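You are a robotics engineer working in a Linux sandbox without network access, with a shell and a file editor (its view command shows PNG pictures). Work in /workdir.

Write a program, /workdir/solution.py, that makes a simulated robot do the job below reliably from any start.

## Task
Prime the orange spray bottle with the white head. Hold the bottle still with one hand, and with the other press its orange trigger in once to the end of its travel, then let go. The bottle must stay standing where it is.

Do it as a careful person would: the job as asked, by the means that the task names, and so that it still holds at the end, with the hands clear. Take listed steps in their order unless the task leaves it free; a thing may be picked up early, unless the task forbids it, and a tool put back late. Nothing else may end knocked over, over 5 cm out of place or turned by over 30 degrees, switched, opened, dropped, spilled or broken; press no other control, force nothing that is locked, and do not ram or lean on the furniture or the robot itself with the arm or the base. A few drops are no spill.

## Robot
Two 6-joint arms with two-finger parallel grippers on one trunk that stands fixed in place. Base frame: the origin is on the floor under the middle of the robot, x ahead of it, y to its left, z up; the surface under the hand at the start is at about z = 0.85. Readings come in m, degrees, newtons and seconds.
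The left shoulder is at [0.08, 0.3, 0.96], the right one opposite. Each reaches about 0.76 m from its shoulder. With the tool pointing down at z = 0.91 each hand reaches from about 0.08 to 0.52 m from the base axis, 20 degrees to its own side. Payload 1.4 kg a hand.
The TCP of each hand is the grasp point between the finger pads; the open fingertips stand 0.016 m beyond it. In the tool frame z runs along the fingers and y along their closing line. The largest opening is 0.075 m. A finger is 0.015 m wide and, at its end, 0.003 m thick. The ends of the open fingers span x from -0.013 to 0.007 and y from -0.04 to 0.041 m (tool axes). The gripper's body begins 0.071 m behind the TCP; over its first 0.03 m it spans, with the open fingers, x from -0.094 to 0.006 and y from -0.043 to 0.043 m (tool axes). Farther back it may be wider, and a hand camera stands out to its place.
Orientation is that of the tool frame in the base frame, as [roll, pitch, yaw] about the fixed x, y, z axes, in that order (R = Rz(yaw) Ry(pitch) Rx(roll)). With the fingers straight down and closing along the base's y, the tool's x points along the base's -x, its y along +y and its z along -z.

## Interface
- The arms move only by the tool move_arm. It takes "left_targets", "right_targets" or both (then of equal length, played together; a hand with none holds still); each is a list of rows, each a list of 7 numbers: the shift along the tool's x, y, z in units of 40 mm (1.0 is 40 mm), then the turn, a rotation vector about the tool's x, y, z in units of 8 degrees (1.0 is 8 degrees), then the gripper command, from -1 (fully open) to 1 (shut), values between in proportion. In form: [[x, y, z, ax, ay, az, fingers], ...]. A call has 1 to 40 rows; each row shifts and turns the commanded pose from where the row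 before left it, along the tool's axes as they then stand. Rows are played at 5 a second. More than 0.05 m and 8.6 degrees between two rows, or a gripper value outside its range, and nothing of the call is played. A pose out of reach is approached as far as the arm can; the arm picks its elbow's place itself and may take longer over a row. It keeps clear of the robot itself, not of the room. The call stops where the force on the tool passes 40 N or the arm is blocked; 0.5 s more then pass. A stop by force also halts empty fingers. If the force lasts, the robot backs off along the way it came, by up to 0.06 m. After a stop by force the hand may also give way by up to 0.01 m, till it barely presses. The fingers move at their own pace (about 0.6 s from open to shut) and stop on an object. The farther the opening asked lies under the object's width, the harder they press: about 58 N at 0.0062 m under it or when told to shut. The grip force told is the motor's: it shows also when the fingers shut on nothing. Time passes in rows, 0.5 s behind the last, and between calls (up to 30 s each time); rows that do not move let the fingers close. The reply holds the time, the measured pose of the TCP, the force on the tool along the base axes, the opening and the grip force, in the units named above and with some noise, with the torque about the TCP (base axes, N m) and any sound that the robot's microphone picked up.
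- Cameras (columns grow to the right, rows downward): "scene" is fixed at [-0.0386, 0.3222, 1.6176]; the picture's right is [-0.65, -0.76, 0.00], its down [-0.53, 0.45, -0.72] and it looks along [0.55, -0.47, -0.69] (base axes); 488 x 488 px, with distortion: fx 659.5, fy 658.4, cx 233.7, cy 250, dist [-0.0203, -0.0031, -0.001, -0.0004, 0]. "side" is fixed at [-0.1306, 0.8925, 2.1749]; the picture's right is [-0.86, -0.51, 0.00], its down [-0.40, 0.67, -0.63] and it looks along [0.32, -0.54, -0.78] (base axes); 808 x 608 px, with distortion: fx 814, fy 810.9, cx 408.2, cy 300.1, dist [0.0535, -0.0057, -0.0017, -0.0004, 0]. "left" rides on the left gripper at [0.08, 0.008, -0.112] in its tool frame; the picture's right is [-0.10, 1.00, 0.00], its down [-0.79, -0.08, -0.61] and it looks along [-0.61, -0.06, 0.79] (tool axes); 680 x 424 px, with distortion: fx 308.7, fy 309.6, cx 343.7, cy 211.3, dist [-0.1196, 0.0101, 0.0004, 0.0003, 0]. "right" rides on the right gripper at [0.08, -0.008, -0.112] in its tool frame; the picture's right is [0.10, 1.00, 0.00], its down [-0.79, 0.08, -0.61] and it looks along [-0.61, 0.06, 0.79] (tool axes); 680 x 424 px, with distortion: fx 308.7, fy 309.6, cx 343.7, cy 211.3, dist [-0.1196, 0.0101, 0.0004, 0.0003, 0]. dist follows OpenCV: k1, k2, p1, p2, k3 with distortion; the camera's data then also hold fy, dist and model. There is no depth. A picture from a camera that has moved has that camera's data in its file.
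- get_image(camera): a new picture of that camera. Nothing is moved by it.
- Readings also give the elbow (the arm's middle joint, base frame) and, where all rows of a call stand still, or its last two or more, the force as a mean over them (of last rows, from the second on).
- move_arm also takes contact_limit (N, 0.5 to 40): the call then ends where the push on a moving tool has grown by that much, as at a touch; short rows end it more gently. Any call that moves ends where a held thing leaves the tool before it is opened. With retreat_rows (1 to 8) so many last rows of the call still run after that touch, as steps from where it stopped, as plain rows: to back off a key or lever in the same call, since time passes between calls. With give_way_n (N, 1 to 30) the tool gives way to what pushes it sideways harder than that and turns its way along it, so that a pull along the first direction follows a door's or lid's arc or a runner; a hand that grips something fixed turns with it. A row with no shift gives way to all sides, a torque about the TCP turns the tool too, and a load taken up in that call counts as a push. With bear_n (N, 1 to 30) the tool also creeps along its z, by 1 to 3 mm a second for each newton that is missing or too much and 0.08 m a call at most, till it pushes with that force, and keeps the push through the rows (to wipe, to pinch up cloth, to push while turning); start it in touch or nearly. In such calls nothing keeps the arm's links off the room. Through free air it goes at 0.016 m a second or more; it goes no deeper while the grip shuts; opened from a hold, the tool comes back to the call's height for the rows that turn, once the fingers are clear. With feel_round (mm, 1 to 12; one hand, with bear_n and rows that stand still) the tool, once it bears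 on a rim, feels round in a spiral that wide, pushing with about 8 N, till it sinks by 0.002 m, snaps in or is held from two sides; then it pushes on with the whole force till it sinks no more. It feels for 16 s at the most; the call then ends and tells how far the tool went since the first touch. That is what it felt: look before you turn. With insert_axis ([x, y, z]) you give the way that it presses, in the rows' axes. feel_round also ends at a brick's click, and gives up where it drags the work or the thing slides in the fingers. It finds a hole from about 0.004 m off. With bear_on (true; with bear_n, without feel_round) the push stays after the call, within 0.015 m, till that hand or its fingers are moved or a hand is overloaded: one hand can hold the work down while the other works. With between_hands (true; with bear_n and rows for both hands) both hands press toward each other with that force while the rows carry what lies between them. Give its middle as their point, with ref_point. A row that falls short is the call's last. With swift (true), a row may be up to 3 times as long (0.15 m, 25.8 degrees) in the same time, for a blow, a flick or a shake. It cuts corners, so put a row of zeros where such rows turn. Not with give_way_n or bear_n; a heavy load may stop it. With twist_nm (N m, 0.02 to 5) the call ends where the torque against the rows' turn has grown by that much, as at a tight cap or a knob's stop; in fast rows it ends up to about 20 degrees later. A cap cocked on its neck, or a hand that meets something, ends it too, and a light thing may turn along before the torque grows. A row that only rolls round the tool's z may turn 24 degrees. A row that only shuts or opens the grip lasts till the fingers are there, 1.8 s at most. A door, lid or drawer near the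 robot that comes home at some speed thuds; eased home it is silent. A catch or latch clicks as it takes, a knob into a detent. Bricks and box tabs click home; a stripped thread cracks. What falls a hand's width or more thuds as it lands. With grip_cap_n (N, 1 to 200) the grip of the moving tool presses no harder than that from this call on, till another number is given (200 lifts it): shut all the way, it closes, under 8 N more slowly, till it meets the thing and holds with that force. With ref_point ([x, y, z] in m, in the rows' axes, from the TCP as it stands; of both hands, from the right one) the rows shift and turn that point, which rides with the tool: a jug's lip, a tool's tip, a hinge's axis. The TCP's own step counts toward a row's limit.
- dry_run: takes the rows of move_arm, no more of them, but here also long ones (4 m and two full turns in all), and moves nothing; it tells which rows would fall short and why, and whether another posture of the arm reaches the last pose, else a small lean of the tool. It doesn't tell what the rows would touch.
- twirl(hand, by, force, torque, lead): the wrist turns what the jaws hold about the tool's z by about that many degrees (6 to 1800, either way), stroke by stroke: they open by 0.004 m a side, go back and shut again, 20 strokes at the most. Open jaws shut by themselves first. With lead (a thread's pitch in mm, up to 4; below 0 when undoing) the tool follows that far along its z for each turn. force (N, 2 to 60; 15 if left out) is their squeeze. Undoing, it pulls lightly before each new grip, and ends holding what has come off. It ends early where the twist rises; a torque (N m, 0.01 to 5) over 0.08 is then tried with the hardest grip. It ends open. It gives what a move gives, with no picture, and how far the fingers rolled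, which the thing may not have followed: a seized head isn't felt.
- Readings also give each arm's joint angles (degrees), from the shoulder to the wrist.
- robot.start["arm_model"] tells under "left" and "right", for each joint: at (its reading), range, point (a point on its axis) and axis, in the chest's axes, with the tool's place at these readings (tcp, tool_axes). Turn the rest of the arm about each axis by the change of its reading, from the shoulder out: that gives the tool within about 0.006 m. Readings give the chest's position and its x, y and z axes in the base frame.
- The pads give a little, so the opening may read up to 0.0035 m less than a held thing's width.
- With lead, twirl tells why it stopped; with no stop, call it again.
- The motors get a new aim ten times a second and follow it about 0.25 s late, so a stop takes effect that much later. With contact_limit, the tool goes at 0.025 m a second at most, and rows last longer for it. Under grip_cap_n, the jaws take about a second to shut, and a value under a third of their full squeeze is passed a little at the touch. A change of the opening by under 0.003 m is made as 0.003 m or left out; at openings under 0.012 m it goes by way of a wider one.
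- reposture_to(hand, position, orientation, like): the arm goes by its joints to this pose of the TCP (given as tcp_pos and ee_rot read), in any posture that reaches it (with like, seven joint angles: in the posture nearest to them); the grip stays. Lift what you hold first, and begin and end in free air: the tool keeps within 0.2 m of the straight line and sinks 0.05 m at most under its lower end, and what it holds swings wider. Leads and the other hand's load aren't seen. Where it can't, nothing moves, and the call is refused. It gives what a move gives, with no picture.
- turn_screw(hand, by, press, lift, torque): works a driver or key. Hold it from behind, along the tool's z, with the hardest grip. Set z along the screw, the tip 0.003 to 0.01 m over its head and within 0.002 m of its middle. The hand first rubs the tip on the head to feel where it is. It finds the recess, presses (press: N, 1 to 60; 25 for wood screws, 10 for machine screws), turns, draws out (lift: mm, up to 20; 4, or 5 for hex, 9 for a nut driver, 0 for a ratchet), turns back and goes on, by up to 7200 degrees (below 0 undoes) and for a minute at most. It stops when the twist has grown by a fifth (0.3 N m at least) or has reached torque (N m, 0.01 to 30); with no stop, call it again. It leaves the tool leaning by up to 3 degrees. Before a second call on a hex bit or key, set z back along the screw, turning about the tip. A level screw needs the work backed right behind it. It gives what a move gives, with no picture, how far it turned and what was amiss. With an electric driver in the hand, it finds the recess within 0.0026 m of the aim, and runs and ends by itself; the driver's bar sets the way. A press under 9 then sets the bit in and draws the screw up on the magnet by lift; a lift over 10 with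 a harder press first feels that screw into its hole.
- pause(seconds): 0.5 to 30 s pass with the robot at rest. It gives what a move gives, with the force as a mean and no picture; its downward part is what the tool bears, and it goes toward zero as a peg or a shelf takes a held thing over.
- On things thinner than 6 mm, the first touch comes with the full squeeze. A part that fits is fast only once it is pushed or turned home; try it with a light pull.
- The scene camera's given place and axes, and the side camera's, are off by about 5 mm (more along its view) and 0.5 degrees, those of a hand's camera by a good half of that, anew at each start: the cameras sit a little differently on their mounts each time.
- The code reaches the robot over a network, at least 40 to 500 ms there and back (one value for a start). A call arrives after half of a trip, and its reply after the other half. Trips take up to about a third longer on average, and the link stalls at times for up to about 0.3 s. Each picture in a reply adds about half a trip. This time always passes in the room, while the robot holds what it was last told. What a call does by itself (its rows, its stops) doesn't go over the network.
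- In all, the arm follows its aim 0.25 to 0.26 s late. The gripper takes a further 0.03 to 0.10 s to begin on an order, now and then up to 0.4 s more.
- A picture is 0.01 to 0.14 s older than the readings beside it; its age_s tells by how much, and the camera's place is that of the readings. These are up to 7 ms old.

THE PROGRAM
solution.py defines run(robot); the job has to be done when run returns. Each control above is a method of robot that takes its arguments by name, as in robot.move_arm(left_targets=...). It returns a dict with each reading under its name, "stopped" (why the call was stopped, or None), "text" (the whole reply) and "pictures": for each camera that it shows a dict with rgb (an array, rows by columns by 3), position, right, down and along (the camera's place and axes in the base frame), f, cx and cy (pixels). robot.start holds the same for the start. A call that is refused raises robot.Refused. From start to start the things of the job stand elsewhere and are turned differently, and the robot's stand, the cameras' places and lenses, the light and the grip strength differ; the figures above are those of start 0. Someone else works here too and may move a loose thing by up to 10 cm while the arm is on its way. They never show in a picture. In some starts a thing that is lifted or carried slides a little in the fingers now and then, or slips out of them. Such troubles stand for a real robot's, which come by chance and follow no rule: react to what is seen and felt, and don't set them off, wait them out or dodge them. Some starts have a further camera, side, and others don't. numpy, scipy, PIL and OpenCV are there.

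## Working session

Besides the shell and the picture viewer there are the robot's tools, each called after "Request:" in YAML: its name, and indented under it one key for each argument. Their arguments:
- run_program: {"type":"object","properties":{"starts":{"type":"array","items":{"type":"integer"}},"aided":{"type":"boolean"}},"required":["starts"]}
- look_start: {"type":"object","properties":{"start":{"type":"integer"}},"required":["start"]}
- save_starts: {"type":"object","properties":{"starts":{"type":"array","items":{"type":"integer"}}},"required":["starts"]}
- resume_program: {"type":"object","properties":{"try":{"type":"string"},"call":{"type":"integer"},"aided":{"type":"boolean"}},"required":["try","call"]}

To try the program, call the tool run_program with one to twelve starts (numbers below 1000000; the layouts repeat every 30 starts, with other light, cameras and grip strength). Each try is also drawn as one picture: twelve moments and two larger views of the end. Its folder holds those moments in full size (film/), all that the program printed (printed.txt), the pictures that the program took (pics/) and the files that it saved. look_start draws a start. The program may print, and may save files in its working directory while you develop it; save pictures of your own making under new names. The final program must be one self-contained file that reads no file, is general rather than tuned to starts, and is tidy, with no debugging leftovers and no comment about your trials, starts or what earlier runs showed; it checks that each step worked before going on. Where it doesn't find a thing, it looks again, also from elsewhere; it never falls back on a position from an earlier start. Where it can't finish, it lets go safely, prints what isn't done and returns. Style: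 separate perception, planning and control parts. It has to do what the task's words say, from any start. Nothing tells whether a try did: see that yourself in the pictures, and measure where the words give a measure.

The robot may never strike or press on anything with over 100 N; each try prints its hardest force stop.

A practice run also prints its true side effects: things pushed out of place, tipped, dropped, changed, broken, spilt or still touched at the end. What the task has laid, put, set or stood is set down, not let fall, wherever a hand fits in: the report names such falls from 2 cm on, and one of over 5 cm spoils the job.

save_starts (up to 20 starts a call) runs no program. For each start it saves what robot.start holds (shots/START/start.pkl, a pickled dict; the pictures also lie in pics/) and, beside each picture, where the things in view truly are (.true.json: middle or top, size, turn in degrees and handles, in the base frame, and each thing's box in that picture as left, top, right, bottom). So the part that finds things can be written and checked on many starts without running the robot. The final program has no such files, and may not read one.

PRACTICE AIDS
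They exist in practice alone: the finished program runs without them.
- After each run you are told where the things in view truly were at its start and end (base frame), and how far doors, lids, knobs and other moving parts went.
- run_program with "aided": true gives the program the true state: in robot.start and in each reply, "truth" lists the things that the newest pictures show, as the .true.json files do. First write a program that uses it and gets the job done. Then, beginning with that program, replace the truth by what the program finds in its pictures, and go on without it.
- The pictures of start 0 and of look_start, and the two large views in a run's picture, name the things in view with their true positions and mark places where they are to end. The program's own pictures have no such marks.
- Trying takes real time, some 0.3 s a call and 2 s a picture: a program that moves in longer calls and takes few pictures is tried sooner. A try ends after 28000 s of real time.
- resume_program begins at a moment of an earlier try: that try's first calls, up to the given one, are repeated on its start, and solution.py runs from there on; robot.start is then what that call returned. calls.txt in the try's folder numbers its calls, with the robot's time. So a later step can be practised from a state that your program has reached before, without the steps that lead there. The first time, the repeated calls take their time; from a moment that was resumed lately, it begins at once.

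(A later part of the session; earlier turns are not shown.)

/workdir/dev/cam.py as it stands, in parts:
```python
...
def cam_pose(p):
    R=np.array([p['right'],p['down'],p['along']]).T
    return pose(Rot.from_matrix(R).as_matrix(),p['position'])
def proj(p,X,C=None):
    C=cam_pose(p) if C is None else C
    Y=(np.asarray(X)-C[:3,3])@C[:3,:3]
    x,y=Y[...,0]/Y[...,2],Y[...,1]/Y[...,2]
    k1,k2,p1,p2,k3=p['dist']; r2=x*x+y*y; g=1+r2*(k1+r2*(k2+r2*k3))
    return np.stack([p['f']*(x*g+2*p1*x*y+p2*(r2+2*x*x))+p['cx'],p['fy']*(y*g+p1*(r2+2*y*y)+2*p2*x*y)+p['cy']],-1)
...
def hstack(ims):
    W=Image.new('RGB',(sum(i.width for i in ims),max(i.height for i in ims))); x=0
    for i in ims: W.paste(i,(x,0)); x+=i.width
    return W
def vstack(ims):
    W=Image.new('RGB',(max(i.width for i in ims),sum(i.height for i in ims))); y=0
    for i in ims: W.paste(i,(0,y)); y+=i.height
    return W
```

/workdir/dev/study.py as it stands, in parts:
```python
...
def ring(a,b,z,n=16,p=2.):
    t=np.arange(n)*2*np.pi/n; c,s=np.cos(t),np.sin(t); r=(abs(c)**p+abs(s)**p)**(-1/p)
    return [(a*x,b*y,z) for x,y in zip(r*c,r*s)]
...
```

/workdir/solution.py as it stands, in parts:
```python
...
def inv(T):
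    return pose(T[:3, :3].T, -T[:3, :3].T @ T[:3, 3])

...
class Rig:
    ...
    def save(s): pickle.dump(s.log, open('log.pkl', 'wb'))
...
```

View /workdir/dev/m1.png

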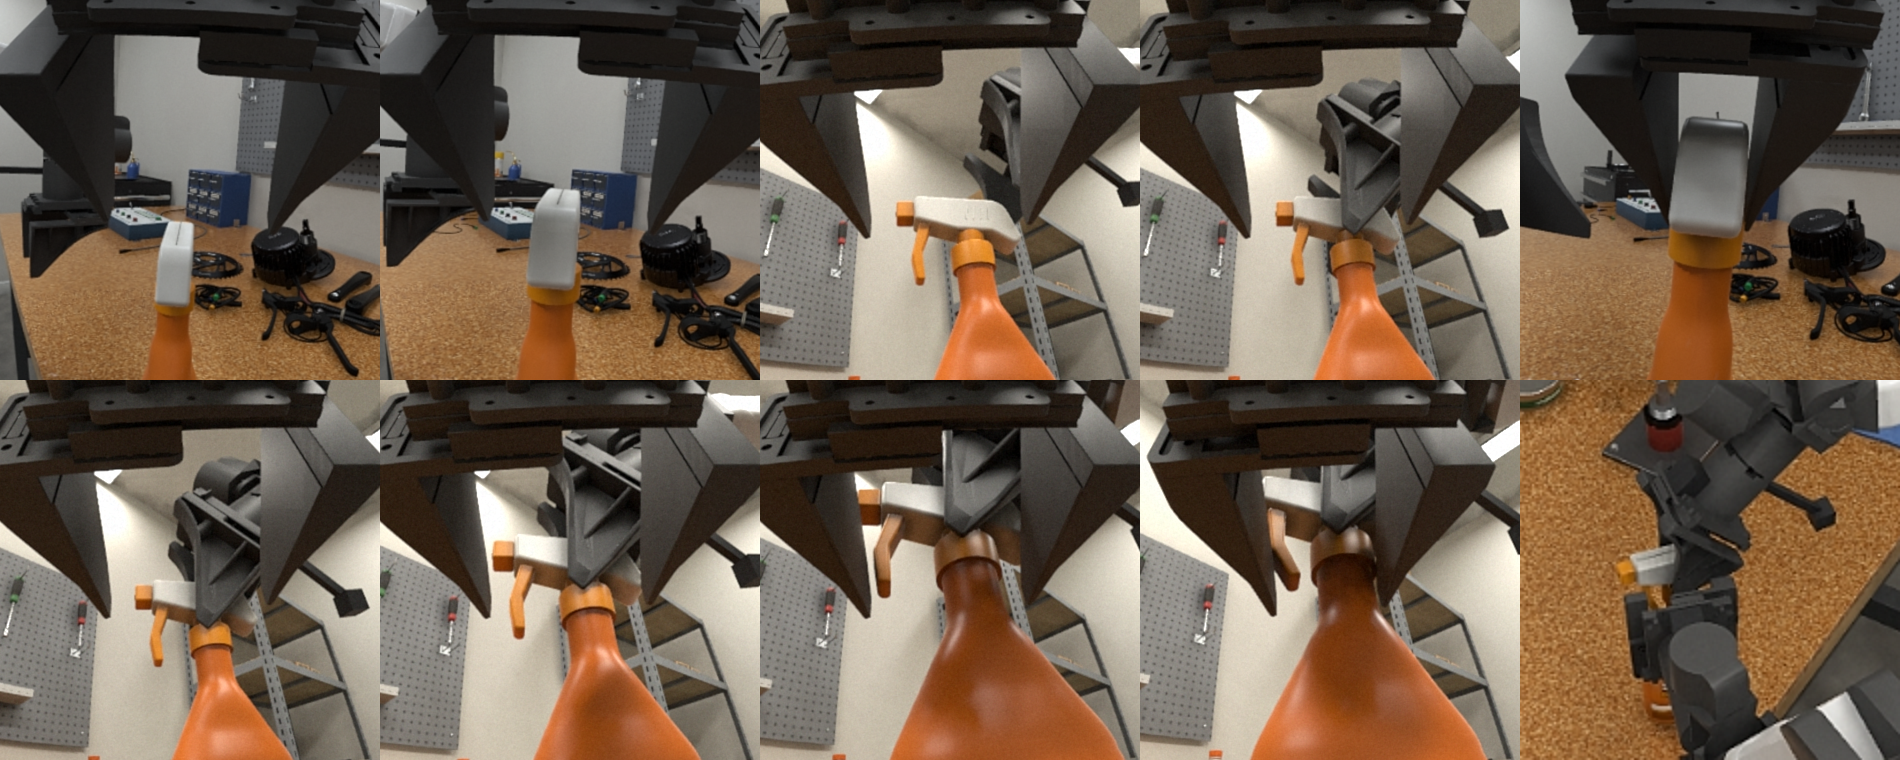

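```bash
cd /workdir/dev
cat > p1_base.py <<'E'
"""Prime a trigger spray bottle: one hand holds its head, the other squeezes the trigger.

The squeezing hand closes one finger on the trigger and the other on the back of the
collar, as a person's hand does, so that the stroke does not push the bottle over.

Parts: geometry, shapes, perception, planning, control, job.
Lengths are in metres and angles in degrees, except that shapes are written in millimetres.
"""
from dataclasses import dataclass
from functools import lru_cache
from itertools import product

import cv2
import numpy as np
from scipy.optimize import least_squares
from scipy.spatial import ConvexHull, cKDTree
from scipy.spatial.transform import Rotation

MM = 1e-3
BENCH_Z = 0.85
HANDS = ("left", "right")
UP = np.array([0.0, 0.0, 1.0])


# ---------------------------------------------------------------------------- geometry

def pose(axes=np.eye(3), place=(0, 0, 0)):
    """4 x 4 pose(s) from rotation(s) and position(s)."""
    axes, place = np.asarray(axes, float), np.asarray(place, float)
    out = np.zeros(np.broadcast_shapes(axes.shape[:-2], place.shape[:-1]) + (4, 4))
    out[..., :3, :3], out[..., :3, 3], out[..., 3, 3] = axes, place, 1
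    return out


def shift(x=0.0, y=0.0, z=0.0):
    return pose(place=(x, y, z))


def inverse(frame):
    return np.linalg.inv(frame)


def carry(frame, points):
    """Points given in a frame (or in each of many frames), seen from its parent."""
    return points @ np.swapaxes(frame[..., :3, :3], -1, -2) + frame[..., None, :3, 3]


def turn(vector):
    return Rotation.from_rotvec(vector, degrees=True).as_matrix()


def turn_of(axes):
    return Rotation.from_matrix(axes).as_rotvec(degrees=True)


def unit(vectors):
    return vectors / np.maximum(np.linalg.norm(vectors, axis=-1, keepdims=True), 1e-12)


def blend(a, b, share):
    """The pose that lies this share of the way from a to b."""
    axes = turn(share * turn_of(b[:3, :3] @ a[:3, :3].T)) @ a[:3, :3]
    return pose(axes, a[:3, 3] + share * (b[:3, 3] - a[:3, 3]))


def apart(a, b):
    """Distance and angle between two poses."""
    return np.linalg.norm(a[:3, 3] - b[:3, 3]), np.linalg.norm(turn_of(a[:3, :3] @ b[:3, :3].T))


def tool_axes(heading, pitch, roll):
    """Fingers toward a heading and pitched down; at roll 0 the camera hangs below them."""
    level = np.array([[0, 0, 1], [0, 1, 0], [-1, 0, 0]])
    return turn([0, 0, heading]) @ turn([0, pitch, 0]) @ level @ turn([0, 0, roll])


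E
cat > p2_shapes.py <<'E'
# ------------------------------------------------------------------------------ shapes

ORANGE, YELLOW, WHITE, DARK = range(4)


def subdivide(grid, axis, step, closed=False):
    """Insert grid lines along one axis until neighbours lie within a step of each other."""
    grid = np.moveaxis(grid, axis, 0)
    ends = np.roll(grid, -1, 0) if closed else grid[1:]
    lines = []
    for a, b in zip(grid, ends):
        count = max(1, int(np.ceil(np.linalg.norm(b - a, axis=-1).max() / step)))
        lines += [a + (b - a) * i / count for i in range(count)]
    return np.moveaxis(np.array(lines if closed else lines + [grid[-1]]), 0, axis)


class Part:
    """A closed surface lofted through rings of corners (mm)."""

    def __init__(self, colour, rings, breaks=(), step=4.0):
        """breaks: the rings at which the part divides into nearly convex pieces."""
        rings = np.array(rings, float)
        self.colour = colour
        bounds = [0, *breaks, len(rings) - 1]
        self.pieces = [np.unique(ConvexHull(rings[a:b + 1].reshape(-1, 3) * MM).equations.round(6), axis=0)
                       for a, b in zip(bounds, bounds[1:])]
        caps = [np.broadcast_to(ring.mean(0), (1,) + ring.shape) for ring in rings[[0, -1]]]
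        grid = np.concatenate([caps[0], rings, caps[1]])
        grid = subdivide(subdivide(grid, 0, step), 1, step, closed=True) * MM
        beside = np.roll(grid, -1, 1)
        faces = np.cross(beside[1:] - grid[:-1], grid[1:] - beside[:-1])
        centres = (grid[1:] + grid[:-1] + beside[1:] + beside[:-1]) / 4
        faces = unit(faces * np.sign((faces * centres).sum()))
        self.skin, self.normals = centres.reshape(-1, 3), faces.reshape(-1, 3)

        def both(lengthwise, around):
            return np.vstack([lengthwise.reshape(-1, 3), around.reshape(-1, 3)])

        self.edges = both((grid[1:] + grid[:-1]) / 2, ((grid + beside) / 2)[1:-1])
        self.edge_faces = both(faces, faces[1:]), both(np.roll(faces, 1, 1), faces[:-1])
        self.points = thinned(grid.reshape(-1, 3), 0.6 * step * MM)

    def outline(self, eye):
        """Edge points on the silhouette as seen from an eye, with their outward normals."""
        first, second = self.edge_faces
        a, b = ((first * (self.edges - eye)).sum(1), (second * (self.edges - eye)).sum(1))
        on = a * b < 0
        return self.edges[on], unit(abs(b[on, None]) * first[on] + abs(a[on, None]) * second[on])

    def hides(self, points, eye, swell=0.0):
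        """Which points lie behind or inside this part, grown by swell, as seen from an eye."""
        hidden = np.zeros(len(points), bool)
        for planes in self.pieces:
            outside = planes[:, :3] @ eye + planes[:, 3] - swell
            rate = (points - eye) @ planes[:, :3].T + 1e-12
            crossing = -outside / rate
            enter = np.where(rate < 0, crossing, 0).max(1)
            hidden |= enter < np.where(rate > 0, crossing, 1).min(1).clip(max=1)
        return hidden


def thinned(points, cell):
    return points[np.unique(np.round(points / cell), axis=0, return_index=True)[1]]


def oval(z, long, short=None, squareness=2.0, corners=32):
    angle = np.arange(corners) * 2 * np.pi / corners
    c, s = np.cos(angle), np.sin(angle)
    reach = (abs(c) ** squareness + abs(s) ** squareness) ** (-1 / squareness)
    return np.c_[long * reach * c, (short or long) * reach * s, np.full(corners, z)]


def slice_across(x, low, high, half, bevel):
    """An upright bevelled rectangle at x."""
    side = [(half - bevel, low), (half, low + bevel), (half, high - bevel), (half - bevel, high)]
    return [(x, y, z) for y, z in side + [(-y, z) for y, z in side[::-1]]]


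def rectangle(z, xs, ys):
    return [(xs[0], ys[0], z), (xs[1], ys[0], z), (xs[1], ys[1], z), (xs[0], ys[1], z)]


E
cat > shape_par.py <<'E'
# parametric bottle for fitting
P0=dict(a0=37,b0=23,a=40,b=26,p=2.6,a70=40,b70=26,a80=39.5,b80=25.7,a90=36.5,b90=24,a100=32,b100=21.5,a115=24,b115=18,a130=16.5,b130=15,a140=13.5,b140=13.3,rn=13,p100=2.4,
 rc=16,c0=162,c1=180,rs=10.5,hw=12,bev=2.,x0=-40,l0=185,h0=188,l1=183,h1=206,l2=187,h2=219,l3=191,h3=223.5,l4=192.5,top=225,l5=193,x6=46,l6=204,top6=225,
 nx=59,nl=204,nh=221,nw=8,tw=6,f0=41,k0=32,f1=47,k1=38.5,z1=174,f2=44.5,k2=38,z2=154)
def make(P,angle=0):
    g=type('o',(),P)
    body=Part(ORANGE,[oval(0,g.a0,g.b0,g.p),oval(4,g.a,g.b,g.p),oval(70,g.a70,g.b70,g.p),oval(80,g.a80,g.b80,g.p),oval(90,g.a90,g.b90,(g.p+g.p100)/2),oval(100,g.a100,g.b100,g.p100),oval(115,g.a115,g.b115,(g.p100+2)/2),oval(130,g.a130,g.b130),oval(140,g.a140,g.b140),oval(150,g.rn),oval(165,g.rn)],(7,))
    collar=Part(YELLOW,[oval(g.c0,g.rc),oval(g.c1,g.rc)])
    stem=Part(YELLOW,[oval(179,g.rs),oval(195,g.rs)])
    head=Part(WHITE,[slice_across(g.x0,g.l0,g.h0,g.hw-1.5,1),slice_across(-35,g.l1,g.h1,g.hw,g.bev),slice_across(-28,g.l2,g.h2,g.hw,g.bev),slice_across(-20,g.l3,g.h3,g.hw,g.bev),slice_across(-13,g.l4,g.top,g.hw,g.bev),slice_across(10,g.l5,g.top,g.hw,g.bev),slice_across(g.x6-2,g.l6-.6,g.top6,g.hw,g.bev),slice_across(g.x6,g.l6+1,g.top6-1.5,g.hw-1.5,g.bev)],(4,))
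    noz=Part(YELLOW,[slice_across(x,g.nl,g.nh,g.nw,1) for x in(45,g.nx)])
    r=np.array([rectangle(z,xs,(-g.tw,g.tw)) for z,xs in((201,(g.k0,g.f0)),(g.z1,(g.k1,g.f1)),(g.z2,(g.k2,g.f2)))])
    pv=np.array([35.5,0,203]); trig=Part(YELLOW,(r-pv)@turn([0,angle,0]).T+pv,(1,),step=3)
    return dict(body=body,collar=collar,stem=stem,head=head,nozzle=noz,trigger=trig)
E
cat > fit0.py <<'E'
import pickle, json, glob
for f in('p1_base.py','p2_shapes.py','shape_par.py'): exec(open(f).read())
from cam import cam_pose, proj, hstack, vstack
from PIL import Image, ImageDraw
def contour(parts,eye,occ=()):
    X,N,L=[],[],[]
    for k,p in parts.items():
        x,n=p.outline(eye); keep=np.ones(len(x),bool)
        for k2,q in parts.items():
            if k2!=k: keep&=~q.hides(x,eye,.0005)
        for T,q,sw in occ: keep&=~q.hides(carry(T,x),carry(T,eye[None])[0],sw)
        X.append(x[keep]);N.append(n[keep]);L.append(np.full(keep.sum(),p.colour))
    return np.vstack(X),np.vstack(N),np.concatenate(L)
def feat(rgb,s=.6):
    f=cv2.GaussianBlur(rgb.astype(np.float32),(0,0),s)+12; l=np.log(f)
    return np.dstack([.6*np.log(f.mean(2)),1.5*(l[...,0]-l[...,1]),(l[...,1]-l[...,2])])
def fingers(o):
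    out=[]
    for s in(1,-1):
        out.append(Part(DARK,[rectangle(z,(top,6),(s*o/2,s*(o/2+t))) for z,top,t in((16,-4,3),(-12,-30,8),(-35,-54,17),(-55,-92,25),(-68,-94,25))],(1,2)))
    out.append(Part(DARK,[rectangle(z,(-94,6),(-43,43)) for z in(-63,-101)]))
    return out
def match(p,F,B,parts,R,occ=()):
    C=cam_pose(p); eye=(inverse(B)@C)[:3,3]
    X,N,L=contour(parts,eye,occ)
    x=proj(p,carry(B,X)); n=unit(proj(p,carry(B,X+N*1e-4))-x)
    h,w=F.shape[:2]; k=(x[:,0]>4)&(x[:,0]<w-5)&(x[:,1]>4)&(x[:,1]<h-5); X,x,n,L=X[k],x[k],n[k],L[k]
    st=.5; t=np.arange(-R-1,R+1.01,st); tg=n[:,::-1]*[1,-1]
    S=0
    for a in(-2,-1,0,1,2):
        m=(x[:,None]+n[:,None]*t[None,:,None]+a*tg[:,None]).astype(np.float32); S=S+cv2.remap(F,m[...,0],m[...,1],cv2.INTER_LINEAR,borderMode=cv2.BORDER_REPLICATE)/5
    G=np.linalg.norm(S[:,4:]-S[:,:-4],axis=-1); tt=t[2:-2]
    j=(G*np.exp(-.5*(tt/R)**2))[:,1:-1].argmax(1)+1; i=np.arange(len(j)); a,b,c=G[i,j-1],G[i,j],G[i,j+1]
    d=tt[j]+st*np.clip(.5*(a-c)/(a-2*b+c-1e-9),-.5,.5); ok=(b>=a)&(b>=c)
    return X,x+n*d[:,None],n,np.clip(b/.25,0,1)*ok,L,d
def nudge(B,v): return B@shift(z=.17)@pose(turn(v[3:]),v[:3]*MM)@shift(z=-.17)
def refine(p,F,B,parts,Rs,occ=(),sig=np.array([20,20,20,4,4,4.]),B0=None):
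    B0=B if B0 is None else B0; v=np.zeros(6)
    for R in Rs:
        X,y,n,w,L,d=match(p,F,nudge(B0,v),parts,R,occ); sc=max(.5,R/4)
        def res(v):
            r=((proj(p,carry(nudge(B0,v),X))-y)*n).sum(1)/sc
            return np.r_[np.sqrt(w*np.log1p(r*r))*np.sign(r),v/sig]
        v=least_squares(res,v,method='lm',max_nfev=60).x
    return nudge(B0,v),v,(w*(abs(d)<1)).sum()/len(w)
def truthB(t):
    R=turn([0,0,t['yaw']+180]); return pose(R,np.r_[t['centre'][:2],.85]-R[:,0]*.0095)
def overlay(p,B,parts,size=420,occ=(),flip=False):
    eye=(inverse(B)@cam_pose(p))[:3,3]; X,N,L=contour(parts,eye,occ); x=proj(p,carry(B,X))
    h,w=p['rgb'].shape[:2]; x=x[(x[:,0]>0)&(x[:,0]<w)&(x[:,1]>0)&(x[:,1]<h)]
    c=(x.min(0)+x.max(0))/2; hh=(x.max(0)-x.min(0)).max()*.55; o=np.round(c-[hh*.7,hh]); W,H=int(hh*1.4),int(hh*2); s=size/H
    im=Image.fromarray(p['rgb']).crop((o[0],o[1],o[0]+W,o[1]+H)).resize((int(W*s),size),Image.BICUBIC); d=ImageDraw.Draw(im)
    for u,v in (x-o+.5)*s: d.rectangle([u-.5,v-.5,u+.5,v+.5],fill=(0,255,255))
    return im.rotate(180) if flip else im
def multistart(p,F,B,parts,occ,rng):
    C=cam_pose(p); best=None
    for a,b in product(rng,rng):
        B1=pose(place=(C[:3,0]*a+C[:3,1]*b)*MM)@B
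        r=refine(p,F,B1,parts,(8,4,2),occ)
        if best is None or r[2]>best[2]: best=r
    return refine(p,F,best[0],parts,(4,2,2,2),occ)
if __name__=='__main__':
    parts=make(P0); B=truthB({'yaw':-127,'centre':[.475,.043]}); FG=fingers(75)
    views=[]
    for run,names in(('004',('bottle',)),('005',('a','b','c')),('003',('a','b','c')),('006',('h',))):
        last=None; k=0
        for n,c,r in pickle.load(open(f'../runs/{run}_start0/log.pkl','rb')):
            if n=='move': last=r
            if n in names and c in HANDS:
                k+=1
                if run=='006' and k>2: continue
                p=r['pictures'][c]; C=cam_pose(p); sg=1 if c=='left' else -1
                M=pose(Rotation.from_matrix(np.array([[-.1*sg,1,0],[-.79,-.08*sg,-.61],[-.61,-.06*sg,.79]]).T).as_matrix(),[.08,.008*sg,-.112])
                Tool=C@inverse(M); B1=B if c=='left' else shift(z=.015)@B
                occ=[(inverse(Tool)@B1,q,.004) for q in FG]; F=feat(p['rgb'])
                Bf,v,q=multistart(p,F,B1,parts,occ,(-8,0,8))
                occ=[(inverse(Tool)@Bf,q,.004) for q in FG]
                D=inverse(B)@Bf; print(run,c,(carry(D,np.array([[0,0,.17]]))[0]*1e3-[0,0,170]).round(1),turn_of(D[:3,:3]).round(1),round(q,2))
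                views.append((p,Bf,occ,q))
    pickle.dump([(p,b,[(T,sw) for T,q,sw in o][0],q) for p,b,o,q in views],open('views0.pkl','wb'))
    ims=[overlay(p,b,parts,420,o,True) for p,b,o,q in views]
    vstack([hstack(ims[i:i+6]) for i in range(0,18,6)]).save('m1.png')
E
time python3 fit0.py
```

```text
004 left [-5.9 -8.8 -1.8] [ 2.3  0.8 -1.1] 0.5
004 left [-3.2 -6.3 -2. ] [4.5 0.6 1.1] 0.49
004 left [-2.  -3.7 -0.3] [2.6 0.8 6.5] 0.41
004 left [ 0.1 -5.3  1.3] [2.9 0.6 9.1] 0.4
004 left [-0.7 -7.   0.6] [3.  1.  0.2] 0.51
004 left [ 1.1 -7.3 -3.7] [2.3 1.7 3.9] 0.41
004 left [-3.4 -4.   3.5] [ 1.   0.2 -3.1] 0.55
004 left [-3.5 -4.   3.6] [ 1.1  0.1 -2.5] 0.53
004 right [15.9  8.1 23.6] [-0.7  1.5 -0.3] 0.39
004 right [13.9  6.7 18.8] [-0.1  0.6  2.9] 0.33
004 right [ 3.5  6.3 19.7] [ 0.1 -2.5  1.3] 0.41
004 right [ 2.8  9.7 15.2] [ 0.7 -3.4  1.7] 0.36
004 right [10.   4.9 18.6] [ 0.5 -4.8 -0.7] 0.41
005 left [-2.9 -2.5  0.4] [ 3.7 -0.9  0.7] 0.41
005 left [-0.8 -1.1  0.3] [ 2.6 -0.5  1.1] 0.38
005 left [ 2.1 -2.4  2.2] [1.4 0.3 0.9] 0.37
003 left [-4.7 -6.3 -0.1] [3.3 0.3 1.9] 0.44
003 right [-7.5 10.6 23.3] [-1.2 -4.  -2.8] 0.5
003 left [-1.7 -1.9 -0.5] [2.6 0.5 4.8] 0.52
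003 right [ 1.2 10.5 21.8] [-0.5 -3.1  3.2] 0.59
003 left [-1.4 -1.5 -1. ] [1.4 0.8 6.4] 0.53
003 right [-9.6 10.6 23.5] [-1.2 -4.3 -2.3] 0.53
006 right [ 6.6  5.8 19. ] [ 0.5 -4.4  1.7] 0.5
006 right [ 7.   5.  15.1] [ 0.6 -5.7  1.7] 0.51
real	0m20.581s
user	0m20.240s
sys	0m0.275s
```

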